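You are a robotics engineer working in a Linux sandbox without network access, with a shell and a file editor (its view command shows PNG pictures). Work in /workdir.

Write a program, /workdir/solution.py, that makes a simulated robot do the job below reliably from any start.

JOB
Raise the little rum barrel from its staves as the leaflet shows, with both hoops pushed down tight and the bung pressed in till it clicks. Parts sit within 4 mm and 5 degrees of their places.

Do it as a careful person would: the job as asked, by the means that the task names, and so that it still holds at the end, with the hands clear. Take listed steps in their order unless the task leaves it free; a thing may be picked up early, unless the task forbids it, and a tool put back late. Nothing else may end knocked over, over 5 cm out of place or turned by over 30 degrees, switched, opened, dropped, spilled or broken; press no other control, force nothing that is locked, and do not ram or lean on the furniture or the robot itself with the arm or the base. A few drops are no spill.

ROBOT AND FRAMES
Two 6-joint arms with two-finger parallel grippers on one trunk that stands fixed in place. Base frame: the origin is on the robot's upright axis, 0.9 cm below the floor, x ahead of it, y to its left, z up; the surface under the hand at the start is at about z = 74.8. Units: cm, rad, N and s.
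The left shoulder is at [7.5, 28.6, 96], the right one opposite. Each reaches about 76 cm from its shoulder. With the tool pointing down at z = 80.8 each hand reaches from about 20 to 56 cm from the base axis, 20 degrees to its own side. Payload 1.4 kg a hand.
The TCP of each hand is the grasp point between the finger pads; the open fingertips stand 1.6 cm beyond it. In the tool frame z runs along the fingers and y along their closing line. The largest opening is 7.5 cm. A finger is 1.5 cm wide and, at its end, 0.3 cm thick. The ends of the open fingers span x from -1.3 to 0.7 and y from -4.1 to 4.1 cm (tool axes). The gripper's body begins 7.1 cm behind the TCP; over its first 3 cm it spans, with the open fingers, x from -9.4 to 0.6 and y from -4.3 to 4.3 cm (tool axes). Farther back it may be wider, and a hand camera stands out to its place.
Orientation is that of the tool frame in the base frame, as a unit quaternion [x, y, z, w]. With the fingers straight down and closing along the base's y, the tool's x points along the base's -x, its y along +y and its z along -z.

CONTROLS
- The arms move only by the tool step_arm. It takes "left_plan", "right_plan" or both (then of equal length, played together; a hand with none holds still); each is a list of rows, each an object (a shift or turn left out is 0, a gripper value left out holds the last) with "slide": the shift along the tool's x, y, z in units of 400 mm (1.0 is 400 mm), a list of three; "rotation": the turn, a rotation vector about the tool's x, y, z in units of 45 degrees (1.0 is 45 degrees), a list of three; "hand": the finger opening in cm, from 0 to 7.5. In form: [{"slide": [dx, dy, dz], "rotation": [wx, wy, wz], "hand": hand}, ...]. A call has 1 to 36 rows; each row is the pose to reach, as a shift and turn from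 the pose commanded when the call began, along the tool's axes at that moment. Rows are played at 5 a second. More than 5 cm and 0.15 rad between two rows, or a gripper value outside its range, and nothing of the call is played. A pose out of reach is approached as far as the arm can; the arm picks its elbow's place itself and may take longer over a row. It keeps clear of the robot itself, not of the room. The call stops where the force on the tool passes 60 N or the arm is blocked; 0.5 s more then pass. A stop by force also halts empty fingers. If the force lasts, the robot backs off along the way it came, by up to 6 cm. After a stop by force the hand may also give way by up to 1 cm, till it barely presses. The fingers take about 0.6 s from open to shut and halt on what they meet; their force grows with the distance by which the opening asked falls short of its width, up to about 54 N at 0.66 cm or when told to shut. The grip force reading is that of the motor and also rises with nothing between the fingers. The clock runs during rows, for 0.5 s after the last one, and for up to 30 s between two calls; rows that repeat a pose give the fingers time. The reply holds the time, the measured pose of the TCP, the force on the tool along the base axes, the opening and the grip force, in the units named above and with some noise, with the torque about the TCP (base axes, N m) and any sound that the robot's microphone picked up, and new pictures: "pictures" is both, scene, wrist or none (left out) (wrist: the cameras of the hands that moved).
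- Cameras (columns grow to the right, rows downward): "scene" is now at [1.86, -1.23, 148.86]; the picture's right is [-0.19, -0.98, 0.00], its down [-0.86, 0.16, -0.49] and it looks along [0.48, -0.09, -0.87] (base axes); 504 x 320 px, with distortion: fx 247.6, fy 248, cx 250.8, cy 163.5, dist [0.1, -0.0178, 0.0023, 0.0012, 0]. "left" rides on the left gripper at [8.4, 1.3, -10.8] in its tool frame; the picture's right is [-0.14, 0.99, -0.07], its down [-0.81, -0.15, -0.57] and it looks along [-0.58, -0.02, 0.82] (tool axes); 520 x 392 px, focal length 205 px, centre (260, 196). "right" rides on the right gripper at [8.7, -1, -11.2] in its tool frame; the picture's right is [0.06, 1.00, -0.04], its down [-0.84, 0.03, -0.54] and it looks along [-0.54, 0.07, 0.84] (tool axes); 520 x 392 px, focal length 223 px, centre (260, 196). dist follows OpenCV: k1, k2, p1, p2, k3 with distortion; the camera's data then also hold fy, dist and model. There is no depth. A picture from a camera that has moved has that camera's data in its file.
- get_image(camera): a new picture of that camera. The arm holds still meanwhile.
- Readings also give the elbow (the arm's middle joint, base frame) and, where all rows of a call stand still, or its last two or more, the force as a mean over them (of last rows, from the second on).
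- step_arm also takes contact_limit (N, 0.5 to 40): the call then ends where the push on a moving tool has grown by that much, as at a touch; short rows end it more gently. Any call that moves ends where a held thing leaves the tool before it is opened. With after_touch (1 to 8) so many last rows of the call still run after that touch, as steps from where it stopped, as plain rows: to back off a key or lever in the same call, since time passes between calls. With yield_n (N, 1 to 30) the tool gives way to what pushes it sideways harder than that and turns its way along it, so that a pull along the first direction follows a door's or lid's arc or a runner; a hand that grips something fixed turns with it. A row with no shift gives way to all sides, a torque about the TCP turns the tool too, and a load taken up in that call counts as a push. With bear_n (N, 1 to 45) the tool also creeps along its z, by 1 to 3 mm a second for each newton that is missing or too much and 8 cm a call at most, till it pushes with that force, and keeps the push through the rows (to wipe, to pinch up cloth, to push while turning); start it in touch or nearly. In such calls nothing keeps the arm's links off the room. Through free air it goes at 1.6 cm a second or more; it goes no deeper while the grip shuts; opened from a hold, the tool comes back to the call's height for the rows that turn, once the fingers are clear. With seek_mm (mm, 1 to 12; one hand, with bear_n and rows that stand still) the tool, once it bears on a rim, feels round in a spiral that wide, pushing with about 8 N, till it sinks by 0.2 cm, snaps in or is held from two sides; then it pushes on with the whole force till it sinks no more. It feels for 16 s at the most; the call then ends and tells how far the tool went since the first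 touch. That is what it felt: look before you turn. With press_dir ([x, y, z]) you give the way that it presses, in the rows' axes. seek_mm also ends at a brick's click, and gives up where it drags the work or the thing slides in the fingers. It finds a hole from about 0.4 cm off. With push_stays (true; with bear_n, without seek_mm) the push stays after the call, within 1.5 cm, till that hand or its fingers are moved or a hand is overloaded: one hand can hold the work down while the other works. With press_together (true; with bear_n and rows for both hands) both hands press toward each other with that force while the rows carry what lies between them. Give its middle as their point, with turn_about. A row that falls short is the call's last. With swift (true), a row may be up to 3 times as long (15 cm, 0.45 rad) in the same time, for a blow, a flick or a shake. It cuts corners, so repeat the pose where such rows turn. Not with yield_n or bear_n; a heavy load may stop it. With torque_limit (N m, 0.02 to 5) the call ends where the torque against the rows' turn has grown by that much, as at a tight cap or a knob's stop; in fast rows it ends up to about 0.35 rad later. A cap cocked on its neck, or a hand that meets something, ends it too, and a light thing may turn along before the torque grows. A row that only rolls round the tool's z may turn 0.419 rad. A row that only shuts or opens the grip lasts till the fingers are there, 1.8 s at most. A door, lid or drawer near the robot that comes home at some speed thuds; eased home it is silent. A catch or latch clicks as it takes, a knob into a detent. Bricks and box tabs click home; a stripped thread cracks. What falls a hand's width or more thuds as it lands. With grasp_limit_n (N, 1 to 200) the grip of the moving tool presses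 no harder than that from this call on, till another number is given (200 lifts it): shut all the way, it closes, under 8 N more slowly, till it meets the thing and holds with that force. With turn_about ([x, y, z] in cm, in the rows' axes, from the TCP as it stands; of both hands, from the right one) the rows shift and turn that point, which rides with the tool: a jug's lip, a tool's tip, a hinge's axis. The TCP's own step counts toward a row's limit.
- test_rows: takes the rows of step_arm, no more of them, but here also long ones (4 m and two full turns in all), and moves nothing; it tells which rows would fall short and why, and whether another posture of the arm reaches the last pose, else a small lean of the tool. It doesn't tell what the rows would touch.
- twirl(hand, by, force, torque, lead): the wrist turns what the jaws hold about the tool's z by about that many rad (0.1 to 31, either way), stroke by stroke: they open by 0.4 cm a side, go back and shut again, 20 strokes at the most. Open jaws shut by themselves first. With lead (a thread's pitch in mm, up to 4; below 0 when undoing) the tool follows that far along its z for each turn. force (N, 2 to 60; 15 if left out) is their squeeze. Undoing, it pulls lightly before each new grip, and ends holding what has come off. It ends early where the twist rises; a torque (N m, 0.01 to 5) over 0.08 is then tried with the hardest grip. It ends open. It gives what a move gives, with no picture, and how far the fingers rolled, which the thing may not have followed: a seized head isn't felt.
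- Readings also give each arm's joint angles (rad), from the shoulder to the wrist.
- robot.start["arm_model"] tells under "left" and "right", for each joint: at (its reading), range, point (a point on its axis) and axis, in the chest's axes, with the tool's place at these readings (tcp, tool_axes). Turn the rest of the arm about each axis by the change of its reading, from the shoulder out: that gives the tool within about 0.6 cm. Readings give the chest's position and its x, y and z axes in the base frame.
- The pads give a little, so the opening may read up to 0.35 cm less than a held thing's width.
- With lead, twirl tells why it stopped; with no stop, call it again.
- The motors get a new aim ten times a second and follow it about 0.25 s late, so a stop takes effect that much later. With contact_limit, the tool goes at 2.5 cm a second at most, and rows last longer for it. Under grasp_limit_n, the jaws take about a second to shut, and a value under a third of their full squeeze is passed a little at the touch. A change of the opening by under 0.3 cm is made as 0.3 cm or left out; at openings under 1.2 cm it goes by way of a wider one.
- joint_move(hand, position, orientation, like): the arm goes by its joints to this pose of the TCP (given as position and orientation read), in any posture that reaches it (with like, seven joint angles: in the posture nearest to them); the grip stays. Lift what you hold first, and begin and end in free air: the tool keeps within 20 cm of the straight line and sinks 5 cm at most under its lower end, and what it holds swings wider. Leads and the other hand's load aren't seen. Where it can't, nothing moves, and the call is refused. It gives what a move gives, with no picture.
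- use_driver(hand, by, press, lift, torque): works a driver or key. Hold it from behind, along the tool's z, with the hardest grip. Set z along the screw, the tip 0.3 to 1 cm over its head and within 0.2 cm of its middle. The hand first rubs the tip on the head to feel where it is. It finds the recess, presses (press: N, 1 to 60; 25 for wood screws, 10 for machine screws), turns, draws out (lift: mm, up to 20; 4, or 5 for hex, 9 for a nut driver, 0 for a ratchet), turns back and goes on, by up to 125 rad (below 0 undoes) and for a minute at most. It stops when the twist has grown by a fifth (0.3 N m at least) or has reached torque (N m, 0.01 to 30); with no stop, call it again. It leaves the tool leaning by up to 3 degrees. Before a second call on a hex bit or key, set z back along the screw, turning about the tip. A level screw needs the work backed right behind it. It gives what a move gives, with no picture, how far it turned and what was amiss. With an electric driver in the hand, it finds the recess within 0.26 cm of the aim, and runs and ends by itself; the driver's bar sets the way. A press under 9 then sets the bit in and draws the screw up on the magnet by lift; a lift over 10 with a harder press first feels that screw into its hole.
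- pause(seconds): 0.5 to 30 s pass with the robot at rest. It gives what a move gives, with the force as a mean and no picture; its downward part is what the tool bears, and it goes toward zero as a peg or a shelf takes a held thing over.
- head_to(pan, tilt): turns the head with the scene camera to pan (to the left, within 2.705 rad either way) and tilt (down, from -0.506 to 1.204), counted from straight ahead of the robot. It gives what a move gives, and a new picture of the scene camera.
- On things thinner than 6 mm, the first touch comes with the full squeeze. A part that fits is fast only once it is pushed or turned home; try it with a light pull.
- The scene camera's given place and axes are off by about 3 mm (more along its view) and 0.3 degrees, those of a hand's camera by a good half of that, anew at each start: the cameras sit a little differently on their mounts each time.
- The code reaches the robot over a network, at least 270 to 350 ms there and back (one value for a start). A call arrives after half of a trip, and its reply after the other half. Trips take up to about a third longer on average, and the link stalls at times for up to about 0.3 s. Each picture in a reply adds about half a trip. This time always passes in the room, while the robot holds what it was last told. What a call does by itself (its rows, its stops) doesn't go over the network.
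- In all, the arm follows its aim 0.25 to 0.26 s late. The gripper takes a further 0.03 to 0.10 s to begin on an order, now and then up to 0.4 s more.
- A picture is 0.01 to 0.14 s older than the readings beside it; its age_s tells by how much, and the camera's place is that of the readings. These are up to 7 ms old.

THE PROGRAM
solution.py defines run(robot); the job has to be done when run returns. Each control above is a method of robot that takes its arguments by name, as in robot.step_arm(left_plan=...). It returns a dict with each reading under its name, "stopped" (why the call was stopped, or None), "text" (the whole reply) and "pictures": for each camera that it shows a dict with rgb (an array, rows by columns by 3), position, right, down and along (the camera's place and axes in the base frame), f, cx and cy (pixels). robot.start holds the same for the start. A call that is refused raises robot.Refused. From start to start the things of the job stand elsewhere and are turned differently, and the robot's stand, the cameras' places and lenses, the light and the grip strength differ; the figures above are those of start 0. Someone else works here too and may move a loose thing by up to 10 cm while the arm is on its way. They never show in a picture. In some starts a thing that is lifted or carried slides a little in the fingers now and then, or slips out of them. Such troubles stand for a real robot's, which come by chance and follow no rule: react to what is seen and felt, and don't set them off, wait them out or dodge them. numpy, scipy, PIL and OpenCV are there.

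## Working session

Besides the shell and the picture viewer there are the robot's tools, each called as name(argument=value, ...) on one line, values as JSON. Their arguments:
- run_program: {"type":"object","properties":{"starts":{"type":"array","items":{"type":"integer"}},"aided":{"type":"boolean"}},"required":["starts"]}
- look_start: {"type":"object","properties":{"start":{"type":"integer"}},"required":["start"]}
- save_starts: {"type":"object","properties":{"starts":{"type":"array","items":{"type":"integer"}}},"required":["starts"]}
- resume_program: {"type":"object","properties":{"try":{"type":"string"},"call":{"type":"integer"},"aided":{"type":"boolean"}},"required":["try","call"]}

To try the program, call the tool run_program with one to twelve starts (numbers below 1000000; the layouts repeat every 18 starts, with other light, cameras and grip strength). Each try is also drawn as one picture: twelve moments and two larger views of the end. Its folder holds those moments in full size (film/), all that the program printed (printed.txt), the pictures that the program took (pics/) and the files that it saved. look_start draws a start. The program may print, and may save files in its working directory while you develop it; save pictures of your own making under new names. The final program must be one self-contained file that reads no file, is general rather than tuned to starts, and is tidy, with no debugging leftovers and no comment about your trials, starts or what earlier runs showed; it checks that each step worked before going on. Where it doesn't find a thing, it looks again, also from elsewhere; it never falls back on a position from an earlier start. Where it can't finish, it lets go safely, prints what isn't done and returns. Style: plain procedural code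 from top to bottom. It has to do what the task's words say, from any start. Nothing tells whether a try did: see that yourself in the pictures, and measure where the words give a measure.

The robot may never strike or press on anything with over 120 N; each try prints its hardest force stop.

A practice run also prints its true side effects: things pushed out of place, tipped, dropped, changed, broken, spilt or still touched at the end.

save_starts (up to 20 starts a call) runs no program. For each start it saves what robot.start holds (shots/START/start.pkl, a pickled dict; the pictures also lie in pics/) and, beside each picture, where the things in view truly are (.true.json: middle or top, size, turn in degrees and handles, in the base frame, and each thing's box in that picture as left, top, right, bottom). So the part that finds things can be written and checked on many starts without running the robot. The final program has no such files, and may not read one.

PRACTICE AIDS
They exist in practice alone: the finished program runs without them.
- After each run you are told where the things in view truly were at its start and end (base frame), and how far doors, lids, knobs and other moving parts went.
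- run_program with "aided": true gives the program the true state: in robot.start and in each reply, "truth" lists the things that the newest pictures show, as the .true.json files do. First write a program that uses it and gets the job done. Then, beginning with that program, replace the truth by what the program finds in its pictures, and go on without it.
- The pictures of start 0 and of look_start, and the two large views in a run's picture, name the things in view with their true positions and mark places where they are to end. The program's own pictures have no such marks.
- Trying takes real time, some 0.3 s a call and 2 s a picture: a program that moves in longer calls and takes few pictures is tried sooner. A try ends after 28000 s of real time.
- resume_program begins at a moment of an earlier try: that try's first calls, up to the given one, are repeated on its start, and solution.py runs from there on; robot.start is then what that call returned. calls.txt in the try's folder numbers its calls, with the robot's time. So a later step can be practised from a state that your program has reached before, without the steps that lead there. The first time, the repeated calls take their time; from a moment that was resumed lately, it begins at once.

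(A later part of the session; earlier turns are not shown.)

```bash
cd /workdir && cat src/8_taking.py
```

```text
# ---------------------------------------------------------------- taking things and passing them on

STAND_OFF = 5.0
HEAD_DIP = 0.15       # the tilt at which the head goes in between the staves
PASSED_ON = STAVES + tuple(HOOPS)
PARTS = PASSED_ON + ("head", "bung")
SQUARE = np.array(rectangle(-1, 1, -1, 1, 0))
LEADING_POINTS = {kind: SQUARE * [0.5, 1.8, 0] + [-1.1, 0, -STAVE_END] if kind in STAVES
                  else 0.6 * SHAPES[kind]["radius"] * SQUARE
                  for kind in SHAPES}


def grip_family(spots, frames, slants, depths, widths, costs=0.0):
    """Grips that meet a thing at these spots, close along the frames' y and come along their z, slanted about y."""
    spot, flip, slant, depth = grid(np.arange(len(spots)), [0, np.pi], slants, depths)
    fingers = spin(EZ, flip) @ spin(EY, -slant) @ shift(0.3 * depth, 0, depth - FINGERTIP)
    T = (shift(*np.transpose(spots)) @ frames)[spot] @ fingers
    return {"T": T, "held": T, "slide": 0 * depth, "span": np.max(widths) + 0 * depth,
            "width": np.broadcast_to(widths, len(spots))[spot],
            "cost": np.broadcast_to(costs, len(spots))[spot] + 0.8 * (slant - 0.2) ** 2 + 0.4 / depth ** 2}


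def scoop_family(rims, slants, tilts, width, span):
    """Grips that slide one finger under a raised rim, which tilts up as they shut. The rims' y points down, their z inward."""
    rim, flip, slant, tilt, drop = grid(np.arange(len(rims)), [0, np.pi], slants, tilts, [0.45, 0.6, 0.8, 1.0])
    fingers = spin(EZ, flip) @ spin(EY, -slant) @ shift(0, 0, -FINGERTIP)
    return {"T": rims[rim] @ shift(0, drop, -0.3) @ spin(EX, -tilt) @ shift(0, -span / 2 - 0.4) @ fingers,
            "held": rims[rim] @ shift(0, -width / 2, np.minimum(drop / np.sin(tilt), 2.0)) @ fingers,
            "slide": np.minimum(0.6 + drop / np.tan(tilt), 2.3), "width": width + 0 * drop, "span": span + 0 * drop,
            "cost": 1 + 2 * (slant - 0.1) ** 2 + 2 * (np.sin(tilt) / drop) ** 2 + 0.3 / drop ** 2 + 2.5 * (tilt > 0.6)}


def stave_grips(size):
    """By the edges, or by the faces from a side or from an end."""
    def radii(z):
        return [np.interp(z, STAVE_SECTIONS[:, 0], column) for column in STAVE_SECTIONS.T[1:]]

    z, roll, way = grid([-5.0, -4.0, -3.0, -1.5, 0, 1.5, 4.0, 5.0], [-0.2, 0, 0.2], [1, -1])
    outside = radii(z)[1]
    families = [grip_family(size * np.c_[outside * np.cos(EIGHTH / 2) - STAVE_RADIUS, 0 * z, z],
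                            spin(EZ, roll) @ spin(EY, way * np.pi / 2), [-0.6, -0.3, 0, 0.25, 0.5, 0.75, 1.0],
                            [0.42, 0.55, 0.7, 0.9, 1.4],
                            2 * size * outside * np.sin(EIGHTH / 2), 0.01 * (z + 2) ** 2 + 2.5 * abs(roll))]
    z, roll, way = grid([-5.2, -3.5, -1.8, 0, 1.4, 3.7], [-0.2, 0, 0.2], [1, -1])
    inside, outside = radii(z)
    families.append(grip_family(size * np.c_[(inside + outside) / 2 - STAVE_RADIUS, 0 * z, z],
                                spin(EY, -0.04 * z) @ spin(EZ, roll) @ spin(EX, way * np.pi / 2) @ spin(EZ, np.pi / 2),
                                [-0.4, -0.1, 0.2, 0.5, 0.8], [0.8, 1.4], size * (outside - inside),
                                0.01 * (z + 2) ** 2 + 3 * abs(roll)))
    for z, lean, way, depth in ((-6.3, 0.17, 0, 1.1), (6.27, -0.21, np.pi, 1.0)):
        inside, outside = radii(z)
        families.append(grip_family(size * np.array([[(inside + outside) / 2 - STAVE_RADIUS, 0, z]]),
                                    spin(EY, lean) @ spin(EX, way) @ spin(EZ, np.pi / 2), np.arange(-0.2, 0.9, 0.12), [depth],
                                    size * (outside - inside)))
        rim = shift(-0.5 * size, 0, np.sign(z) * size * STAVE_END) @ spin(EY, lean) @ spin(EX, way) @ spin(EZ, -np.pi / 2)
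        families.append(scoop_family(rim[None], [-0.1, 0.25, 0.6], [0.2, 0.35, 0.5], size * 1.4, 6.6))
    z, way = grid([-6.5, -5.5, -4.5, -3, 4, 5, 6], [1, -1])
    rims = shift(*size * np.array([radii(z)[1] * np.cos(EIGHTH / 2) - STAVE_RADIUS, way * radii(z)[1] * np.sin(EIGHTH / 2), z]))
    families.append(scoop_family(rims @ spin(EX, way * np.pi / 2) @ spin(EZ, -np.pi / 2), [-0.1, 0.1, 0.3], [0.4, 0.55, 0.7],
                                 size * 1.3, 5.2))
    z, way = grid([-2, 0, 2], [1, -1])
    rims = shift(*size * np.array([radii(z)[0] - STAVE_RADIUS, 2.35 * way, z]))
    families.append(scoop_family(rims @ spin(EX, way * np.pi / 2) @ spin(EZ, np.pi / 2), [-0.1, 0.1, 0.3], [0.35, 0.5],
                                 size * 1.3, 5.2))
    return joined(families)


def round_grips(size, kind):
    """The head by its collar, the bung by its cap, a hoop or the foot's band by its wall."""
    if kind in ("head", "bung"):
        width, rolls = (3.12, [0.2]) if kind == "head" else (2.52, [0.35, 0.62, 0.72])
        slants = [-0.55, -0.28, 0, 0.28, 0.55] + [-1.1, -0.82, 0.42, 0.7, 0.9, 1.1] * (kind == "bung")
        bearing, roll = grid(np.arange(24) * np.pi / 24, np.r_[0, rolls, np.negative(rolls)])
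        height = 1.7 + 0 * roll if kind == "head" else 2.2 - 0.3 * abs(roll)
        return grip_family(size * np.outer(height, EZ), spin(EZ, bearing) @ spin(EX, np.pi + roll), slants,
                           [0.65], size * (width * np.cos(roll) + 1.2 * np.sin(abs(roll))), 5 * abs(roll))
    around = spin(EZ, np.arange(24) * np.pi / 12)
    lower, upper, height = HOOPS.get(kind, (5.28, 6.29, BAND_HEIGHT))
    return grip_family(size * apply(around, [[0, upper - 0.08, height]])[:, 0],
                       around @ spin(EX, np.pi + np.arctan2(lower - upper, height)), [-0.55, -0.28, 0, 0.28, 0.5, 0.75],
                       [0.55 * min(height, 3) * size], 0.3)


def grips_for(w, kind):
    """Poses of the tool on a thing, with its width there and what speaks against each. The firm ones serve in mid-air."""
    kind = kind.replace("tap", "oak")
    if kind not in w["grips"]:
        grips = w["grips"][kind] = stave_grips(w["size"]) if kind in STAVES else round_grips(w["size"], kind)
        grips["firm"] = (grips["cost"] < grips["cost"].min() + 0.15) | by_upper_end(grips) & (grips["slide"] == 0)
    return w["grips"][kind]


def by_upper_end(grips):
    return (grips["held"][:, 2, 3] > 5.3) & (grips["held"][:, 2, 2] < -0.5) & (grips["width"] < 3)


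def reach_costs(w, hand, least, poses, *more):
    """How awkward these tool poses are for this arm, each together with the further ones, and its postures in them."""
    q, room = postures(w, hand, poses)
    for other in more:
        near, other_room = postures(w, hand, other)
        room = np.where(abs(near - q).max(-1) < 0.7, np.minimum(room, other_room), 0)
    return np.where(room > least, 0.08 / np.maximum(room, 0.03), np.inf), q


def with_air(scene, q, costs, least, count=400):
    """Adds to the lowest of these costs for a lack of air around the postures; the others are given up."""
    best = np.argsort(costs)[:count]
    best, result = best[np.isfinite(costs[best])], np.full(len(costs), np.inf)
    if len(best):
        air = clearance(scene, q[best])
        result[best] = np.where(air > least, costs[best] + 0.1 / (air - least + 0.15).clip(0.1), np.inf)
    return result


def taking_costs(w, hand, thing, grips, onward=0.0, without=(), gaps=(1.8, 0.8)):
    """For each grip: how awkward it is to take the thing so from where it lies and go on, and the opening for it."""
    poses, lowest = thing["T"] @ grips["T"], hull(w, thing)[:, 2].min()
    scene = scene_for(w, hand, None, without, alone=True) | {"floor": lowest if abs(lowest - w["table"]) < 0.7 else w["table"]}
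    costs, q = reach_costs(w, hand, 0.02, poses, poses @ shift(0, 0, -STAND_OFF), shift(-1, 0, 3) @ poses,
                           poses @ shift(0, 0, grips["slide"]))
    apart = np.where(grips["slide"], grips["span"], grips["width"])[:, None, None]
    tips = apply(poses, FINGERTIP * EZ + SQUARE * [0.45, 0.5, 0] + SQUARE * EY * apart / 2)
    costs += grips["cost"] + onward + np.where(tips[..., 2].min(1) > scene["floor"], 0, np.inf)
    costs += sum(6 / (1 + (norm(apply(poses, 3 * SQUARE) - apply(T, 3 * SQUARE)).max(1) / 2.5) ** 2) for T in thing["missed"])
    best, openings = np.full(len(costs), np.inf), np.zeros(len(costs))
    for span in np.unique(grips["span"]):
        for gap, extra in zip(gaps, (np.where(grips["slide"], np.inf, 0), 0.7)):
            scene["opening"] = min(span + gap, 7.5)
            tried = with_air(scene, q, np.where(grips["span"] == span, costs + extra, np.inf), 0.08, 500)
            for back in (1.5, STAND_OFF):
                tried = with_air(scene, joints_for(hand, poses @ shift(0, 0, -back)), tried, 0.15, 100)
            openings, best = np.where(tried < best, scene["opening"], openings), np.minimum(tried, best)
    return best, openings


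def upright(thing, places):
    return thing["kind"] in STAVES and places[..., 2, 2].min() > 0.9


def hovering(thing, places):
    """Where a thing is held before it is set down at these places."""
    if upright(thing, places):
        return places @ shift(1.5, 0, 4.5)
    return shift(0, 0, 3.5) @ places @ spin(EY, HEAD_DIP * (thing["kind"] == "head"))


def placing_costs(w, hand, thing, grips, places, least_room, least_air):
    """For each grip and each of these poses of the thing: how awkward it is to set it down there from above."""
    costs = np.full((len(grips["held"]), len(places)), np.inf)
    worst = grips["cost"].min() + (1.2 if thing["kind"] in PASSED_ON else 9)
    usable = by_upper_end(grips) if upright(thing, places) else grips["cost"] < worst
    for family in (usable & (grips["width"] > 4), usable & (grips["width"] <= 4)):
        if family.any():
            poses, above = ((T @ grips["held"][family, None]).reshape(-1, 4, 4) for T in (places, hovering(thing, places)))
            reach, q = reach_costs(w, hand, least_room, poses, above, poses @ shift(0, 0, -3.5))
            scene = scene_for(w, hand, grips["width"][family].max() + 0.6, [thing], alone=True) | {"load": np.zeros((0, 3))}
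            reach = reach.reshape(-1, len(places)) + grips["cost"][family, None]
            reach[reach.argsort().argsort() > 400 / family.sum() + 2] = np.inf
            costs[family] = with_air(scene, q, reach.ravel(), least_air, 15000).reshape(reach.shape)
    return costs


def steer(w, hand, thing, place, eyes, within, tries=4, slack=0.6):
    """Brings the tool, or what it holds, to a pose in the thing's frame, as seen by these hands.
    Trims the aim for the arm's sag."""
    arm = w["arms"][hand]
    for _ in range(tries):
        aim = thing["T"] @ place @ (inverse(arm["grip"]) if arm["held"] else pose())
        glide(w, hand, shift(*arm["trim"]) @ aim)
        short = (aim - tool(w, hand))[:3, 3]
        arm["trim"] = np.clip(arm["trim"] + 0.6 * max(norm(short) - 0.15, 0) * unit(short), -0.3, [0.3, 0.3, 0.8])
        check_hold(w, hand)
        look(w, *eyes)
        now = arm["held"]["T"] if arm["held"] else tool(w, hand)
        marks = w["size"] * LEADING_POINTS[arm["held"]["kind"]] if arm["held"] else FINGERTIP * np.array([EZ])
        miss = norm(apply(now, marks) - apply(thing["T"] @ place, marks)).max()
        say("  steer", hand, "miss", miss, apply(inverse(thing["T"] @ place) @ now, marks).mean(0) - marks.mean(0), np.degrees(difference(inverse(thing["T"] @ place) @ now, pose())[:3]), arm["trim"])  # DEV
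        if miss < within:
            break
    if miss > within + slack:
        raise RuntimeError("the %s hand stayed %.1f cm off its aim" % (hand, miss))


def give_up_on(w, thing, trouble):
    """Ends the step, and drops the belief about where this thing lies."""
    if not holder(w, thing):
        lose(thing)
    raise RuntimeError(trouble)


def confirm(w, thing, least=0.45):
    """Makes sure that the last look bore out the belief about a thing."""
    if thing["shown"] > 25 and thing["support"] < least:
        give_up_on(w, thing, "the %s is not where it was thought to be" % thing["kind"])


def close_on(w, hand, thing, grips, number):
    """Shuts the fingers on a thing, and checks its width between them."""
    arm = w["arms"][hand]
    before = arm["opening"]
    if not attempt(w, set_fingers, hand, 0):
        set_fingers(w, hand, 0)
    if not max(grips["width"][number] - 0.55, 0.08) < arm["opening"] < grips["width"][number] + 0.4:
        set_fingers(w, hand, before)
        glide(w, hand, tool(w, hand) @ shift(0, 0, -STAND_OFF))
        give_up_on(w, thing, "the %s hand missed its grip on the %s" % (hand, thing["kind"]))
    giver = holder(w, thing)
    if giver:
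        w["arms"][giver]["held"] = None
    arm.update(held=thing, width=grips["width"][number], meant=inverse(grips["held"][number]))
    if grips["slide"][number]:
        put(w, thing, tool(w, hand) @ inverse(grips["held"][number]), [0.15] * 3 + [0.6] * 3)
    else:
        off_centre = (inverse(tool(w, hand)) @ thing["T"] @ grips["T"][number])[1, 3]
        put(w, thing, shift(*-off_centre * tool(w, hand)[:3, 1]) @ thing["T"], [0.06] * 3 + [0.3] * 3)


def approach(w, hand, thing, grip, opening):
    """Brings the tool to a pose on a thing at rest. Where its own camera shows little of the thing, the other hand watches."""
    eyes = [hand]
    park(w, OTHER[hand])
    travel(w, hand, joints_for(hand, thing["T"] @ grip @ shift(0, 0, -STAND_OFF)), opening)
    forget(w, thing["terms"], [0.03] * 3 + [0.2] * 3, 1.0)
    look(w, hand, reaches=(12, 7, 4, 2))
    if thing["shown"] < 45:
        eyes = HANDS
        watch(w, OTHER[hand], thing["T"][:3, 3], np.array([joints(w, hand), joints_for(hand, thing["T"] @ grip)]))
        relocate(w, thing, [thing["T"]], *eyes)
    confirm(w, thing)
    steer(w, hand, thing, grip @ shift(0, 0, -2), eyes, 0.3, 2)
    confirm(w, thing)
    steer(w, hand, thing, grip, eyes, 0.15, 2)
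    park(w, OTHER[hand])


def take(w, hand, thing, grips, number, opening):
    """Takes a thing from where it lies, and lifts it clear."""
    thing["missed"].append(thing["T"] @ grips["T"][number])
    approach(w, hand, thing, grips["T"][number], opening)
    if grips["slide"][number]:
        start = thing["T"] @ grips["T"][number]
        glide(w, hand, shift(*grips["slide"][number] * unit(start[:3, 2] * [1, 1, 0])) @ start, step=0.4)
    close_on(w, hand, thing, grips, number)
    lift(w, hand, 6)
    thing["missed"].clear()
    inspect(w, thing, hand)
    if thing["support"] - chance_fit(thing) < 0.62:
        watch(w, OTHER[hand], thing["T"][:3, 3], joints(w, hand)[None])
        inspect(w, thing, *HANDS)


def chance_fit(thing):
    """How much support a wrong pose may gain by chance, with so few of a thing's edge points in view."""
    return 1.25 / np.sqrt(thing["shown"] + 1)


def relocate(w, thing, guesses, *eyes):
    """Finds a thing that may have jumped to near any of these poses, the likeliest first.
    The less of a held thing is in view, the better any pose but the first has to fit."""
    views, found = [picture(w, hand) for hand in eyes], []
    others = [other for other in known(w, thing, the(w, "leaflet")) if any(in_sight(view, other, 42) for view in views)]
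< truncated lines 265-334 >
...}
    if thing["kind"] in PASSED_ON:
        passing = grips["passing"] = grips.get("passing") or passing_costs(w, grips, grips["held"])
        for _ in range(3):
            onward = {hand: np.minimum(placing[hand], (passing[hand] + onward[OTHER[hand]][grips["firm"], None]).min(0))
                      for hand in HANDS}
    say("placing", [placing[hand].min() for hand in HANDS])  # DEV
    return onward


def plan_meeting(w, giver, grips, onward, variety):
    """The giver's posture for passing on what it holds, and the grip in which the other hand takes it."""
    arm, taker = w["arms"][giver], OTHER[giver]
    own, back, poses = inverse(arm["grip"]), shift(0, 0, -STAND_OFF), meeting_poses(w, 40000)
    costs = np.where(grips["firm"], onward, np.inf)
    costs[grips["firm"]] += passing_costs(w, grips, own[None])[giver][:, 0]
    chosen = np.argsort(costs + w["dice"].uniform(0, variety, len(costs)))[:min(np.sum(costs <= costs.min() + 2 * variety), 15)]
    giving, _ = reach_costs(w, giver, 0.1, poses @ own, poses @ own @ back)
    giving += 0.03 * (poses[:, 2, 3] - w["table"]) + 0.1 * (12 - inside_table(w, poses[:, :3, 3])).clip(0)
    giving += 0.1 * (18 - norm(poses[:, :2, 3] - site_of(w))).clip(0)
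    poses, giving = poses[np.isfinite(giving)], giving[np.isfinite(giving)]
    tools = poses @ grips["T"][chosen, None]
    total = reach_costs(w, taker, 0.1, tools, tools @ back)[0] + giving + costs[chosen, None]
    scenes = scene_for(w, giver, alone=True), scene_for(w, taker, 7.5, alone=True)
    total[total.argsort().argsort() > 80] = np.inf
    for k, n in zip(*np.unravel_index(np.argsort(total, None)[:np.isfinite(total).sum()], total.shape)):
        giver_q = joints_for(giver, poses[n] @ own @ shift(0, 0, np.linspace(0, -STAND_OFF, 3)))
        taker_q = joints_for(taker, tools[k, n] @ shift(0, 0, np.linspace(0, -STAND_OFF, 3)))
        (a, radii), (b, _) = arm_balls(giver, giver_q, arm["width"] + 2), arm_balls(taker, taker_q, grips["width"][chosen[k]] + 2)
        gaps = norm(a[:, None, :, None] - b[None, :, None]) - radii - radii[:, None]
        if (gaps.min() > 1.0 and min(gaps[..., -10:].min(), gaps[..., -10:, :].min()) > 3
                and min(clearance(scene, q).min() for scene, q in zip(scenes, (giver_q, taker_q))) > 2.5):
            return giver_q[0], chosen[k]
    return None


def pass_on(w, giver, posture, grips, number):
    """Passes what one hand holds to the other."""
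    taker, thing, grip = OTHER[giver], w["arms"][giver]["held"], grips["T"][number]
    park(w, taker)
    travel(w, giver, posture)
    for _ in range(2):
        ready = thing["T"] @ grip @ shift(0, 0, -STAND_OFF)
        travel(w, taker, joints_for(taker, ready), min(grips["width"][number] + 2.2, 7.5))
        inspect(w, thing, *HANDS)
        confirm(w, thing, 0.58)
        if norm(apply(inverse(ready) @ thing["T"] @ grip, -STAND_OFF * EZ)) < 1.2:
            break
    steer(w, taker, thing, grip @ shift(0, 0, -3), HANDS, 0.4, 2)
    steer(w, taker, thing, grip, HANDS, 0.15, 3)
    close_on(w, taker, thing, grips, number)
    set_fingers(w, giver, w["arms"][giver]["width"] + 2)
    glide(w, giver, tool(w, giver) @ shift(0, 0, -STAND_OFF))
    check_hold(w, taker)
    inspect(w, thing, *HANDS)
    confirm(w, thing)


def present_grip(w, hand):
    arm = w["arms"][hand]
    return {"held": inverse(arm["grip"])[None], "width": np.array([arm["width"]]), "cost": np.zeros(1)}


def burden(w, thing):
    """The things that lie on this one."""
    own = skin(w, thing)
    plan, found = cKDTree(own[:, :2]), []
    for other in known(w, thing, the(w, "leaflet")):
        points = skin(w, other)
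        gap, below = plan.query(points[:, :2], distance_upper_bound=0.25)
        rise = points[gap < 1, 2] - own[below[gap < 1], 2]
        if len(rise) > 10 and rise.mean() > 0.5 and not other["kind"].endswith("block"):
            found.append(other)
    return found


def pick_up(w, things, grips, onward):
    """Takes the handiest of these like things, those near the foot first. Tells whether any could be taken."""
    options = []
    for thing in things:
        for hand in HANDS if not burden(w, thing) and len(thing["missed"]) < 2 else ():
            costs, openings = taking_costs(w, hand, thing, grips, onward[hand])
            costs += 0.2 * min(norm(thing["T"][:2, 3] - site_of(w) - [5, 0]), 25)
            options.append((costs.min(), hand, thing, grips, costs.argmin(), openings[costs.argmin()]))
    cost, *choice = min(options, key=lambda option: option[0], default=[np.inf])
    if np.isfinite(cost):
        say("take", choice[1]["kind"], choice[1]["T"][:3, 3], choice[0], "costs", np.array([o[0] for o in options]).round(1), "grip", grips["T"][choice[3]][:3, 3], grips["T"][choice[3]][:3, 2], choice[4])  # DEV
        take(w, *choice)
    return np.isfinite(cost)


def fetch(w, things, places, depth=3):
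    """Gets the handiest of these like things into a hand that can set it at one of the places. Gives hand and place.
    Where none can be taken, works toward that, through at most depth things that are in each other's way."""
    lay_aside(w, things)
    kind = things[0]["kind"]
    grips = grips_for(w, kind)
    onward = onward_costs(w, things[0], grips, places)
    if not any(holder(w, thing) for thing in things) and not pick_up(w, things, grips, onward):
        for thing in things:
            del thing["missed"][:-1]
        badly_turned = [thing for thing in things if not thing["missed"] and at_hand(w, thing)]
        if badly_turned and places[0, 2, 3] > w["table"] + 9:
            set_down(w, badly_turned[0], free_places(w, badly_turned[0], site_of(w)))
        elif depth:
            any(free_up(w, thing, site_of(w), depth - 1) for thing in things)
        raise RuntimeError("no hand could take the %s as it lay" % kind)
    thing = next(thing for thing in things if holder(w, thing))
    for _ in range(6):
        if thing["kind"] != kind:
            raise RuntimeError("the stave in hand is no %s" % kind)
        hand = holder(w, thing)
        snap(w, "held")  # DEV
        costs = placing_costs(w, hand, thing, present_grip(w, hand), places, 0.05, -0.35)[0]
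        if np.isfinite(costs.min()):
            return hand, costs.argmin()
        meetings = (plan_meeting(w, hand, grips, onward[OTHER[hand]], variety) for variety in [0.5] * 6 + [1, 1, 3, 6, 6])
        meeting = kind in PASSED_ON and next(filter(None, meetings), None)
        if not meeting:
            break
        say("pass", hand, meeting[0], grips["T"][meeting[1]][:3, 3], grips["T"][meeting[1]][:3, 2])  # DEV
        pass_on(w, hand, meeting[0], grips, meeting[1])
    raise RuntimeError("no hand can bring the %s to its place" % kind)


def let_go(w, hand, gap=0.6):
    """Opens the fingers by this gap and backs off. A finger that is caught is rocked free."""
    arm = w["arms"][hand]
    if arm["push"].any():
        ease_off(w, hand)
    thing, arm["held"] = arm["held"], None
    set_fingers(w, hand, max(arm["width"], arm["opening"]) + gap)
    put(w, thing, thing["T"], [0.04] * 3 + [0.3] * 3)
    start = tool(w, hand)
    glide(w, hand, start @ shift(0, 0, -3.5))
    for swing in (0.12, 0.25):
        if norm((tool(w, hand) - start)[:3, 3]) < 2.5:
            say("CAUGHT", swing)  # DEV
            rocking = shift(0, 0, FINGERTIP - np.linspace(0, 1.5, 8)) @ spin(EY, swing * np.tile([1, -1], 4))
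            glide(w, hand, *start @ rocking @ shift(0, 0, -FINGERTIP), start @ shift(0, 0, -3.5))


# ---------------------------------------------------------------- making room on the table

def plan_of(w, things):
    """The things' outlines as seen from above."""
    return cKDTree(np.concatenate([hull(w, thing)[::2, :2] for thing in things] + [np.zeros((1, 2))]))


def free_places(w, thing, site, turn=None):
    """Poses in which a thing can lie, or touch if turned so, on the bare table, clear of the others and of the barrel's site."""
    x, y, yaw, side = w["dice"].uniform([24, -48, 0, 0], [56, 48, 2 * np.pi, 1], (3000, 4)).T
    places = shift(x, y) @ spin(EZ, yaw)
    if turn is not None:
        places = places @ pose(turn)
    elif thing["kind"] in STAVES:
        places = places @ spin(EY, np.where((side > 0.5) | (thing["kind"] == "tap stave"), -np.pi / 2, np.pi / 2))
    points = apply(places, carrying(w, {}, thing, pose())["load"])
    places[:, 2, 3] += w["table"] - (w["size"] * SHAPES[thing["kind"]]["quads"] @ places[:, 2, :3].T).min((0, 1))
    air = np.minimum(plan_of(w, known(w, thing)).query(points[..., :2], distance_upper_bound=9)[0], inside_table(w, points) - 2)
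    air = np.minimum(air, norm(points[..., :2] - site) - 11).min(1)
    return places[np.argsort(0.02 * norm(places[:, :2, 3] - [35, 0]) - air.clip(max=3.5))[:min((air > 0.8).sum(), 50)]]


def set_down(w, thing, places, depth=3):
    """Takes a thing to one of these poses on the table."""
    if not len(places):
        raise RuntimeError("no room on the table for the %s" % thing["kind"])
    hand, number = fetch(w, [thing], places, depth)
    say("set down", thing["kind"], places[number][:3, 3])  # DEV
    park(w, OTHER[hand])
    travel(w, hand, joints_for(hand, hovering(thing, places[number]) @ inverse(w["arms"][hand]["grip"])))
    look(w, hand)
    for height in (1.2, -0.1):
        steer(w, hand, {"T": shift(0, 0, height)}, places[number], [hand], 0.4, 2, 1.5)
    let_go(w, hand, 1.2)
    look(w, hand, reaches=(12, 7, 4, 2))
    park(w, hand)
    confirm(w, thing)


def ease_of_taking(w, thing, without=()):
    return min(taking_costs(w, hand, thing, grips_for(w, thing["kind"]), 0, without)[0].min() for hand in HANDS)


def at_hand(w, thing):
    return not burden(w, thing) and np.isfinite(ease_of_taking(w, thing))


def shoves(w, thing):
    """Ways to push or drag a thing along the table: a frame at its outline or top with x along the way,
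    the stroke, and the thing's pose then."""
    is_stave, axis = thing["kind"] in STAVES, thing["T"][:3, 2]
    for number in range(0, 8, 1 + is_stave):
        frame = shift(*thing["T"][:2, 3], w["table"]) @ spin(EZ, np.arctan2(axis[1], axis[0]) + number * EIGHTH)
        points = apply(inverse(frame), hull(w, thing))
        for aside, stroke in [(0, 4), (0, 8)] + [(-5.5, 4.5), (5.5, 4.5)] * (is_stave and number % 4 == 2):
            across = points[abs(points[:, 1] - aside) < 1.2, 0]
            move = spin(EZ, -np.arctan(stroke / aside)) if aside else shift(stroke)
            if len(across):
                yield (frame @ shift(across.max() - 0.5 if thing["kind"] in HOOPS else across.min(), aside), stroke,
                       frame @ move @ inverse(frame) @ thing["T"])
        for stroke in (4, 8) if is_stave and abs(thing["T"][2, 0]) > 0.9 else ():
            top = points[norm(points[:, :2]) < 1.5, 2].max()
            yield frame @ shift(1, 0, top), stroke, shift(*stroke * frame[:3, 0]) @ thing["T"]


def plan_shove(w, thing):
    """The push with shut fingers that makes a thing easiest to take: the hand, its first and last pose,
    the thing's pose then, and whether the fingers are on top."""
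    back, yaw, pitch = grid([0.7, 1.2, 1.8], [-0.5, 0, 0.5], [-0.5, 0, 0.3, 0.55, 0.75, 0.9])
    hooks = grip_family(np.outer(-back, EX), spin(EZ, yaw) @ spin(EY, pitch) @ END_FOR_END @ spin(EZ, np.pi / 2),
                        [-0.3, 0, 0.3, 0.6], [1.0], 0.0, abs(yaw) + 2 * pitch ** 2)
    tips = apply(hooks["T"], FINGERTIP * EZ + SQUARE * [0.6, 0.25, 0])
    back = np.repeat(back, len(tips) // len(back))
    hooks["T"][:, :3, 3] += np.c_[-back, 0 * back, 0.3 + np.ptp(tips[..., 2], axis=1) / 2] - tips.mean(1)
    lying = [other for other in loose(w, *PARTS) if other is not thing and not upright(other, other["T"])]
    firm, light = (cKDTree(np.concatenate([hull(w, other) for other in group] + [np.zeros((1, 3))]))
                   for group in (known(w, thing, *lying), lying))
    best, points = (np.inf,), w["size"] * SHAPES[thing["kind"]]["edge"][::3]
    for frame, stroke, result in shoves(w, thing):
        swept = apply(tool_line(thing["T"], result, 1.5)[1:], points)
        cost = sum(weight * np.isfinite(tree.query(swept, distance_upper_bound=0.4)[0]).any(1).mean()
                   for weight, tree in ((12, firm), (4, light)))
        if inside_table(w, result[:3, 3]) < 6 or cost > 8:
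            continue
        far = min(norm(result[:2, 3] - arm_root(hand)[:2]) for hand in HANDS)
        cost += min(ease_of_taking(w, thing | {"T": result}, [thing]), 8) + 0.2 * abs(far - 40)
        cost += (frame[2, 3] > w["table"] + 0.5) + w["dice"].uniform(0, 1)
        tools = hooks | {"T": inverse(thing["T"]) @ frame @ hooks["T"]}
        ends = frame @ shift(stroke + 0.5) @ hooks["T"]
        for hand in HANDS if cost < best[0] else ():
            reach, q = reach_costs(w, hand, 0.02, ends, shift(0, 0, 3) @ ends)
            onward = cost + with_air(scene_for(w, hand, 0, [thing], alone=True), q, reach, 0.1)
            costs = taking_costs(w, hand, thing, tools, onward, gaps=[0])[0]
            if costs.min() < best[0]:
                best = (costs.min(), hand, tools["T"][costs.argmin()], inverse(thing["T"]) @ ends[costs.argmin()], result,
                        frame[2, 3] > w["table"] + 0.5)
    return best[1:]


def shove(w, thing):
    """Pushes a thing to where it can be taken. Tells whether there was a way to."""
    plan = plan_shove(w, thing)
    if plan:
        hand, first, last, result, on_top = plan
        say("shove", thing["kind"], thing["T"][:3, 3], "to", result[:3, 3], hand, on_top)  # DEV
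        approach(w, hand, thing, first, 0)
        if on_top:
            glide(w, hand, shift(0, 0, -0.7) @ thing["T"] @ first, push=-4 * EZ)
        glide(w, hand, shift(0, 0, -0.7 * on_top) @ thing["T"] @ last, step=0.4, push=-4 * on_top * EZ)
        thing["T"] = result
        lift(w, hand, 5)
        park(w, hand)
        lose(thing)
        look_around(w)
    return bool(plan)


def neighbours(w, thing):
    """The loose parts close to a thing, the nearest first."""
    plan = plan_of(w, [thing])
    gaps = [(plan.query(hull(w, other)[::3, :2])[0].min() - 0.3 * (hull(w, other)[:, 2].max() - w["table"]), other)
            for other in loose(w, *PARTS) if other is not thing]
    return [other for gap, other in sorted(gaps, key=lambda pair: pair[0]) if gap < 3]


def free_up(w, thing, site, depth=2):
    """Does one thing toward getting at a part: lays aside what is in its way, or pushes it. Tells whether it could."""
    above, near = burden(w, thing), neighbours(w, thing)
    crowded = above or np.isfinite(ease_of_taking(w, thing, near))
    if not crowded and shove(w, thing):
        return True
    for other in above or near:
        if at_hand(w, other):
            set_down(w, other, free_places(w, other, site), depth)
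            return True
    return bool(crowded and shove(w, thing)) or depth > 0 and any(free_up(w, other, site, depth - 1) for other in near)
```

```bash
cd /workdir && sed -n 258,338p src/8_taking.py
```

```text
def relocate(w, thing, guesses, *eyes):
    """Finds a thing that may have jumped to near any of these poses, the likeliest first.
    The less of a held thing is in view, the better any pose but the first has to fit."""
    views, found = [picture(w, hand) for hand in eyes], []
    others = [other for other in known(w, thing, the(w, "leaflet")) if any(in_sight(view, other, 42) for view in views)]
    for T in guesses:
        guess = {"kind": thing["kind"], "T": T}
        share = settle(w, views, guess, others, (14, 8, 4, 2), ANY_WAY / 2)
        found.append((share - bool(found and holder(w, thing)) * chance_fit(guess), guess["T"]))
        share, T = max(found, key=lambda pair: pair[0])
        if share > 0.85 - 0.004 * len(found):
            break
    say("  inspect", len(found), found[0][0], share, difference(T, thing["T"]))  # DEV
    put(w, thing, T if share > 0.5 else thing["T"], [0.04] * 3 + [0.3] * 3)
    fit_world(w, views, (6, 4, 2), PLAY / 4, 42)
    dev_look(w, views)  # DEV
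    return views


def slipped(w, thing):
    """Poses that a held thing may have got to by sliding or turning in the fingers, since the last look or since it was taken."""
    hand = holder(w, thing)
    starts = [w["arms"][hand]["grip"], w["arms"][hand]["meant"]] * 50
    scales = np.interp(np.arange(100), [0, 15, 45, 100], [0, 1.5, 1.5, 3.5])
    slips = w["dice"].normal(0, [0.12, 0.2, 0.06, 0.5, 0.1, 0.5], (100, 6)) * scales[:, None]
    return [tool(w, hand) @ nudged(pose(), slip) @ start for slip, start in zip(slips, starts)]


def inspect(w, thing, *eyes):
    """Finds how a held thing sits in the hand."""
    study_staves(w, relocate(w, thing, slipped(w, thing), *eyes), [thing])


def lift(w, hand, height):
    """Raises the tool, and draws it in where the arm is too short for that."""
    start = tool(w, hand)
    inward = unit((arm_root(hand) - start[:3, 3]) * [1, 1, 0])
    poses = shift(*np.transpose(height * (EZ + np.arange(0, 1, 0.1)[:, None] * inward))) @ start
    glide(w, hand, poses[np.minimum(postures(w, hand, poses)[1], 0.02).argmax()])
    check_hold(w, hand)


def park(w, hand):
    if norm(joints(w, hand) - PARKED) > 0.3:
        travel(w, hand, PARKED)


def crowding(many, one):
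    """For each of many grips on a thing: how much that gripper and one in the other grip are in each other's way."""
    balls = np.r_[PALM_BALLS, [(0, 0, 0.6, 1), (-0.8, 0, -1.4, 1.7), (-2, 0, -4.4, 2.8)]]
    gaps = (cdist(apply(many, balls[:, :3]).reshape(-1, 3), apply(one, balls[:, :3])) - balls[:, 3]).min(1)
    gaps = (gaps.reshape(len(many), -1) - balls[:, 3]).min(1)
    return np.where(gaps > 1, 2 / gaps.clip(1, 4), np.inf)


def meeting_poses(w, count):
    return pose(Rotation.random(count, random_state=w["dice"]).as_matrix(),
                w["dice"].uniform([26, -20, w["table"] + 10], [48, 20, w["table"] + 34], (count, 3)))


def passing_costs(w, grips, held):
    """For each giving hand, each firm grip of the other, and each of these tool poses of its own: how awkward that is."""
    firm, marks = grips["T"][grips["firm"]], [[0, 0, 0], [-4, 0, -16], [9, 0, -12]]
    if "chances" not in grips:
        poses = meeting_poses(w, 5000)
        left, right = (np.float32([postures(w, hand, poses @ T)[1] > 0.15 for T in firm]) for hand in HANDS)
        grips["chances"] = {"left": right @ left.T, "right": left @ right.T}
    like = cdist(apply(held, marks).reshape(-1, 9), apply(firm, marks).reshape(-1, 9)).argmin(1)
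    costs = np.array([crowding(held, T) for T in firm]) + grips["cost"][grips["firm"], None] + 0.7
    return {hand: costs + 5 / (grips["chances"][hand][:, like] + 0.5) for hand in HANDS}


def onward_costs(w, thing, grips, places):
    """For each hand and grip: how awkward it is to get the thing to one of the places, from hand to hand if need be."""
    placing = onward = {hand: placing_costs(w, hand, thing, grips, places, 0.14, 0.0).min(1) for hand in HANDS}
    if thing["kind"] in PASSED_ON:
        passing = grips["passing"] = grips.get("passing") or passing_costs(w, grips, grips["held"])
        for _ in range(3):
            onward = {hand: np.minimum(placing[hand], (passing[hand] + onward[OTHER[hand]][grips["firm"], None]).min(0))
```

```bash
cd /workdir && sed -n 1,300p src/9_job.py
```

```text
# ---------------------------------------------------------------- the job

SURVEY = np.array([[0.89, -0.14, 1.63, 1.3, 1.6, 0.88], [-0.44, -0.21, 2.13, 1.01, 0.9, 1.86],
                   [-0.42, -0.06, 1.89, 1.3, 1.41, -0.33], [0.9, 0.15, 1.86, 0.75, 2.32, -1.83],
                   [0.64, 0.74, 0.84, 1.3, 1.79, -1.89], [0.05, 0.47, 1.28, 1.42, 1.98, -1.83],
                   [-0.31, 0.28, 1.4, 1.13, 1.53, -1.88], [-0.47, -0.24, 1.88, 0.93, 1.57, -1.68]])
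MOST_TROUBLES = 11
BARREL_TOP = GROOVE_HEIGHT + 2 * STAVE_END
SEAT_HEIGHTS = {"wide hoop": 12.8, "head": 16.35, "small hoop": 16.39, "bung": 17.28}
PRESSED_AT = {"wide hoop": (6.35, 1.76), "head": (3.0, 0.78), "small hoop": (5.45, 1.48), "bung": (0, 2.8)}     # radius, height
BUNG_FORCE = 48
FLEX = 0.03       # how far the fingertips give unknown to the motors, in cm per N
SPIRAL = spin(EZ, np.arange(19) * 1.1) @ shift(np.r_[np.linspace(0, 0.4, 18), 0]) @ spin(EZ, np.arange(19) * -1.1)


def get_bearings(w):
    views = []
    for hand in HANDS:
        set_command(w, hand, tool_pose(hand, PARKED))
    for hand in HANDS:
        for q in [*SURVEY, PARKED]:
            if set_command(w, hand, tool_pose(hand, q)):
                views.append(picture(w, hand))
    calibrate(w, views)
    find_table(w, views)
    find_size(w, views)
    find_things(w, views, KINDS)
    take_stock(w, views)
    dev_look(w, views)  # DEV
    say("stock", " ".join("%s:%s" % (t["kind"][:4], "LOST" if t["T"] is None else "%d" % (100 * t["support"])) for t in w["things"]))  # DEV


def look_around(w):
    """Looks over the table from fresh places, also at where missing things last were."""
    views = []
    missing = [thing["was"][:3, 3] for thing in w["things"] if thing["T"] is None and "was" in thing]
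    for hand in HANDS:
        if w["arms"][hand]["held"]:
            continue
        scene, tour = scene_for(w, hand, 0), list((SURVEY + w["dice"].normal(0, 0.04, SURVEY.shape)))
        for point in missing[:2]:
            q, cameras = viewpoints(w, hand, np.r_[point[:2], w["table"]], (34, 40), (0.9, 1.2))
            high = tool_pose(hand, q)[:, 2, 3] > w["table"] + 20
            tour += [first_clear(scene, q[high], cameras[high, :3, 3] @ way, 3) for way in (EX, -EX + EY, -EX - EY)]
        for q in tour:
            if q is not None and clearance(scene, q)[0] > 2.5 and attempt(w, travel, hand, q, 0):
                views.append(picture(w, hand))
        park(w, hand)
    take_stock(w, views)
    for thing in w["things"]:
        thing["sought"] += 1
    dev_look(w, views)  # DEV
    say("stock", " ".join("%s:%s" % (t["kind"][:4], "LOST" if t["T"] is None else "%d" % (100 * t["support"])) for t in w["things"]))  # DEV
    if the(w, "foot")["T"] is None:
        raise RuntimeError("no foot was found")
    note_seats(w)


def site_costs(w, sites):
    """For each of these sites of the foot: how awkward its farthest slot and the barrel's top are for the hands."""
    grips = grips_for(w, "oak stave")
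    tools = stave_seat(w, np.arange(0, 8, 0.5), 4.5, 1.5)[:, None] @ grips["T"][by_upper_end(grips) & (grips["slide"] == 0)]
    tools = shift(*sites.T, w["table"])[:, None, None] @ tools
    room = np.max([postures(w, hand, tools)[1] for hand in HANDS], (0, 3)).min(1)
    return 1.2 / room.clip(0.01) + 0.1 * norm(sites - [38, 0]) + 0.6 * (sites[:, 0] - 43).clip(0)


def slide_foot(w, site, turns):
    """Slides the foot by its band along the table to a site, and turns it by one of these angles on the way."""
    foot, grips, options = the(w, "foot"), grips_for(w, "foot"), []
    shares = np.linspace(0, 1, 8)
    ways = shift(*np.outer(site - foot["T"][:2, 3], shares))[:, None] @ foot["T"] @ spin(EZ, np.outer(shares, turns))
    for hand in HANDS:
        q, room = postures(w, hand, ways[:, None] @ grips["T"][:, None])
        room = room[1:].min(0) * (abs(np.diff(q, axis=0)).max((0, -1)) < 0.5)
        onward = np.where(room.max(1) > 0.03, 0.1 / room.max(1).clip(0.03), np.inf)
        scene = scene_for(w, hand, 1.5, [foot], alone=True)
        for stage in q[1::2, np.arange(len(room)), room.argmax(1)]:
            onward = with_air(scene, stage, onward, 0.3)
        costs, openings = taking_costs(w, hand, foot, grips, onward)
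        options.append((costs.min(), hand, costs.argmin(), openings[costs.argmin()], room[costs.argmin()].argmax()))
    cost, hand, number, opening, turn = min(options)
    say("slide foot", foot["T"][:2, 3], site, turns[turn], hand, cost)  # DEV
    if np.isinf(cost):
        free_up(w, foot, site)
        raise RuntimeError("no hand could slide the foot")
    foot["missed"].append(foot["T"] @ grips["T"][number])
    approach(w, hand, foot, grips["T"][number], opening)
    close_on(w, hand, foot, grips, number)
    try:
        glide(w, hand, *shift(0, 0, 0.2) @ ways[:, turn] @ inverse(w["arms"][hand]["grip"]), step=0.4)
        steer(w, hand, {"T": pose()}, ways[-1, turn], [hand], 0.7, 2, 2)
        bear(w, hand, -3 * EZ, tool(w, hand))
    finally:
        if holder(w, foot):
            let_go(w, hand, 1.5)
    look(w, hand, reaches=(12, 7, 4, 2))
    park(w, hand)
    confirm(w, foot)


def place_foot(w):
    """Stands the foot where the hands reach all round it, with nothing lying on it."""
    foot, sites = the(w, "foot"), np.transpose(grid(np.arange(30, 50.1, 1.0), np.arange(-16, 16.1, 1.0)))
    awkward = site_costs(w, sites) + 99 * (inside_table(w, sites) < 10)
    for _ in range(10):
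        others, here = known(w, foot), foot["T"][:2, 3]
        gaps = np.array([plan_of(w, [other]).query(np.linspace(here, sites, 6))[0] - 8.3 * w["size"] for other in others])
        on_it = gaps[:, 0, 0] < [-1.8 if hull(w, other)[:, 2].max() < w["table"] + 3.5 else -0.3 for other in others]
        met = (gaps[:, -1] < 0.7) | (gaps.min(1) < np.minimum(gaps[:, 0] - 0.15, 0.4))
        bother = np.array([1.5 + 3 * upright(other, other["T"]) if other["kind"] in PARTS else 99 for other in others])
        costs = awkward + bother @ met + 0.2 * (2.5 - gaps[:, -1]).clip(0, 1.8).sum(0)
        moving = costs.min() < site_costs(w, here[None])[0] - 1.3
        site = sites[costs.argmin()] if moving else here
        in_way = [other for other, hit in zip(others, on_it | moving & met[:, costs.argmin()]) if hit and other["kind"] in PARTS]
        say("site", site, [t["kind"] for t in in_way])  # DEV
        if in_way:
            move_part(w, in_way, site)
        elif moving:
            slide_foot(w, site, np.linspace(-0.9, 0.9, 7))
        else:
            return
    raise RuntimeError("no room for the foot")


def move_part(w, things, site):
    """Lays the handiest of these parts aside. Where it can't be taken yet, does one thing toward that."""
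    thing = min(things, key=lambda thing: len(burden(w, thing)) * 99 + min(ease_of_taking(w, thing), 50))
    if at_hand(w, thing):
        set_down(w, thing, free_places(w, thing, site))
    elif not free_up(w, thing, site):
        raise RuntimeError("no way to get at the %s" % thing["kind"])


def gather_parts(w):
    """Brings nearer the parts that no hand could take with the barrel standing in the way."""
    while w["gathered"] < 6:
        foot = the(w, "foot")["T"]
        barrel = [{"kind": "tap stave", "T": foot @ stave_seat(w, slot, out=0.5)} for slot in range(8)]
        later = w | {"things": w["things"] + barrel}
        hard = [thing for thing in loose(w, *PARTS) if ease_of_taking(later, thing, neighbours(w, thing)) > 9]
        if not hard:
            return
        w["gathered"] += 1
        move_part(w, hard, foot[:2, 3])


def band_view(w, slot):
    """A low, close picture of the foot's band at this slot, if a hand can take one."""
    frame = the(w, "foot")["T"] @ spin(EZ, slot * EIGHTH) @ shift(6 * w["size"], 0, 3.5 * w["size"])
    point, options = frame[:3, 3], []
    for hand in HANDS:
        scene = scene_for(w, hand, 0, alone=True)
        q, cameras = viewpoints(w, hand, point, (13, 15, 18, 22), (0.2, 0.35, 0.5, 0.65))
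        sight = cameras[:, :3, 3] - point
        cost = norm(sight) / 15 - 3 * unit(sight) @ frame[:3, 0] + w["dice"].uniform(0, 0.2, len(q))
        cost += sum(np.isfinite(scene["points"].query(point + far * unit(sight), distance_upper_bound=0.8)[0])
                    for far in range(3, 13))
        best = first_clear(scene, q, cost, 2)
        if best is not None:
            options.append((cost[norm(q - best).argmin()], hand, best))
    cost, hand, q = min(options, key=lambda option: option[0], default=(np.inf, None, None))
    say("band view", slot, cost, hand)  # DEV
    if cost > 0.5:
        return []
    park(w, OTHER[hand])
    travel(w, hand, q, 0)
    views = look(w, hand, reaches=(12, 7, 4, 2))
    confirm(w, the(w, "foot"))
    return views


def rivet_scores(w, view):
    """For each half degree round the foot: how clearly the view shows two bright dots side by side on its band."""
    bearing, z = np.meshgrid(np.radians(np.arange(0, 360, 0.5)), np.arange(3.1, 4.3, 0.05))
    radius, foot = np.interp(z, [GROOVE_HEIGHT, BAND_HEIGHT], [5.72, 6.29]), the(w, "foot")["T"]
    points = w["size"] * np.stack([radius * np.cos(bearing), radius * np.sin(bearing), z], -1)
    ahead = apply(inverse(view["T"]) @ foot @ spin(EZ, -yaw_of(foot)), points)
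    spots = pixels(view, ahead)
    depth, _ = first_hits(view, faces_in_view(w, view, known(w)), spots[::7].reshape(-1, 2))
    seen = (depth.reshape(4, -1) > ahead[::7, :, 2] - 0.4).all(0) & sample(view["clear"], spots).all(0)
    band = gaussian_filter(tones(sample(view["smooth"], spots))[..., 0], 1.5, mode=("nearest", "wrap"))
    around = [np.roll(band, np.round(7 * way[:2]).astype(int), (0, 1)) for way in spin(EZ, np.arange(8) * EIGHTH)[:, 0]]
    dots = (band - np.sort(around, 0)[-3])[7:-7]
    pairs = np.minimum(np.roll(dots, 7, 1), np.roll(dots, -8, 1)).max(0) * minimum_filter1d(seen, 45, mode="wrap")
    return np.clip(pairs - 0.02, 0, 0.2)


def find_rivets(w):
    """Counts the foot's slots from the one over the rivets of its band. Where they can't be seen, turns the foot."""
    foot, scores = the(w, "foot"), np.zeros(720)
    for slot in range(8):
        for view in band_view(w, slot) if scores.max() < 0.14 else ():
            scores += gaussian_filter(rivet_scores(w, view), 2, mode="wrap")
    say("rivets", scores.max() * 100, 100 * np.roll(scores, 30 - scores.argmax())[60:].max())  # DEV
    if scores.max() < 0.015 + 2 * np.roll(scores, 30 - scores.argmax())[60:].max():
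        if not burden(w, foot):
            slide_foot(w, foot["T"][:2, 3], [1.3, 1.6, 1.9])
        raise RuntimeError("the foot's rivets were not to be seen")
    foot["T"] = foot["T"] @ spin(EZ, np.radians(scores.argmax() / 2) - yaw_of(foot["T"]))
    say("rivets off by", [(t['yaw'] - 90 - np.degrees(yaw_of(foot["T"])) + 180) % 360 - 180 for t in DEV["truth"] if t["name"] == "barrel foot"])  # DEV
    foot["seat"] = "foot"
    note_seats(w)


def ready_foot(w):
    lay_aside(w)
    place_foot(w)
    gather_parts(w)
    find_rivets(w)


def note_seats(w):
    """Notes which staves stand in which slots of the foot. A foot that was lost takes its turn from the tap stave in it."""
    foot = the(w, "foot")
    for thing in sorted(known(w), key=lambda thing: thing["kind"] != "tap stave"):
        if upright(thing, thing["T"]) and not holder(w, thing):
            marks = w["size"] * LEADING_POINTS[thing["kind"]]
            leading = thing["kind"] == "tap stave" and foot["seat"] is None
            x, y = (inverse(foot["T"]) @ thing["T"])[:2, 3]
            seats = foot["T"] @ stave_seat(w, np.array([np.arctan2(y, x) / EIGHTH]) if leading else np.arange(8))
            miss = norm(apply(seats, marks) - apply(thing["T"], marks)).max(1)
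            thing["seat"] = int(miss.argmin()) if miss.min() < 0.65 and thing["T"][2, 2] > 0.97 else None
            if leading and thing["seat"] == 0:
                foot.update(T=foot["T"] @ spin(EZ, np.arctan2(y, x)), seat="foot")


def stave_seat(w, slot, height=0.0, out=0.0, lean=0.0, aside=0.0):
    """In the foot's frame: a stave in its slot, or with its lower end so far from there."""
    heel = w["size"] * np.array([-1.1, 0, -STAVE_END])
    return (spin(EZ, slot * EIGHTH) @ shift(w["size"] * STAVE_RADIUS + heel[0] + out, aside, w["size"] * GROOVE_HEIGHT + height)
            @ spin(EY, lean) @ shift(*-heel))


def take_posts(w, hand, first, last, point, facing, opening=None):
    """Takes a hand to the first of the poses that it is to work in, and the other to watch the point; all in the foot's frame."""
    foot = the(w, "foot")
    working = joints_for(hand, foot["T"] @ np.array([first, last]))
    park(w, OTHER[hand])
    travel(w, hand, working[0], opening)
    watch(w, OTHER[hand], apply(foot["T"], point), working, foot["T"][:3, :3] @ facing)
    views = look(w, *HANDS, reaches=(12, 7, 4, 2))
    confirm(w, foot)
    return views


def bring(w, things, places, point, facing=0 * EX):
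    """Holds one of these like things over one of these places in the foot's frame. Gives hand, thing and place."""
    hand, number = fetch(w, things, the(w, "foot")["T"] @ places)
    thing, in_hand = w["arms"][hand]["held"], w["arms"][hand]["grip"]
    first, last = np.array([hovering(thing, places[number]), places[number]]) @ inverse(in_hand)
    views = take_posts(w, hand, first, last, point, facing)
    if thing["support"] < 0.7:
        views = relocate(w, thing, slipped(w, thing), *HANDS)
    confirm(w, thing)
    if study_staves(w, views, [thing]):
        raise RuntimeError("the stave in hand is the wrong one or the wrong way round")
    snap(w, "over")  # DEV
    return hand, thing, places[number]


def raise_stave(w, slot):
    foot, seat = the(w, "foot"), stave_seat(w, slot)
    things = loose(w, STAVES[slot == 0])
    astray = [thing for thing in things if norm(thing["T"][:2, 3] - foot["T"][:2, 3]) < 8 or holder(w, thing)]
    hand, thing, _ = bring(w, astray or things, seat[None], apply(seat, -3 * EZ), seat[:3, 0])
    steer(w, hand, foot, stave_seat(w, slot, 3.6, 1.0, 0.04), HANDS, 0.2)
    steer(w, hand, foot, stave_seat(w, slot, 3.3, 0.25, 0.04), HANDS, 0.12)
    for out in (0.13, 0.3, 0.5, 0.7):      # the band guides it past the edge of the foot's middle
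        steer(w, hand, foot, stave_seat(w, slot, 1.7, out, 0.03), HANDS, out)
        steer(w, hand, foot, stave_seat(w, slot, 0.7, out, 0.02), HANDS, 0.1 + out, 2, 1.2)
        steer(w, hand, foot, stave_seat(w, slot, -0.2, out / 2 - 0.1, 0.01), HANDS, 0.2 + out, 2, 2)
        for push in (2, 4):
            if (thing["T"] - foot["T"] @ seat)[2, 3] > 0.35:
                say("wiggle", (inverse(foot["T"] @ seat) @ thing["T"])[2, 3])  # DEV
                work_in(w, hand, 2 * out * seat[:3, 0] - push * EZ, *seat @ SPIRAL)
        if (thing["T"] - foot["T"] @ seat)[2, 3] < 0.6:
            break
    else:
        raise RuntimeError("the %s would not go into its slot" % thing["kind"])
    let_go(w, hand)
    look(w, *HANDS)
    say("seated", slot, difference(inverse(foot["T"] @ stave_seat(w, slot)) @ thing["T"], pose()) * [57, 57, 57, 1, 1, 1], thing["support"])  # DEV
    confirm(w, thing)
    note_seats(w)
    if thing["seat"] != slot:
        raise RuntimeError("the %s does not stand in its slot" % thing["kind"])


def seat_of(w, kind, rise=0.0, yaw=0.0):
    """In the foot's frame: a hoop, the head or the bung in its place, or so far above it."""
    return shift(0, 0, w["size"] * SEAT_HEIGHTS[kind] + rise) @ spin(EZ, yaw)


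def off_seat(w, thing):
    """How far a hoop, the head or the bung is above its place, how far beside it, and how much it is tilted."""
    T = inverse(the(w, "foot")["T"] @ seat_of(w, thing["kind"])) @ thing["T"]
    say("  off seat", thing["kind"], T[2, 3], T[:2, 3], np.degrees(T[:2, 2]), thing["support"])  # DEV
```

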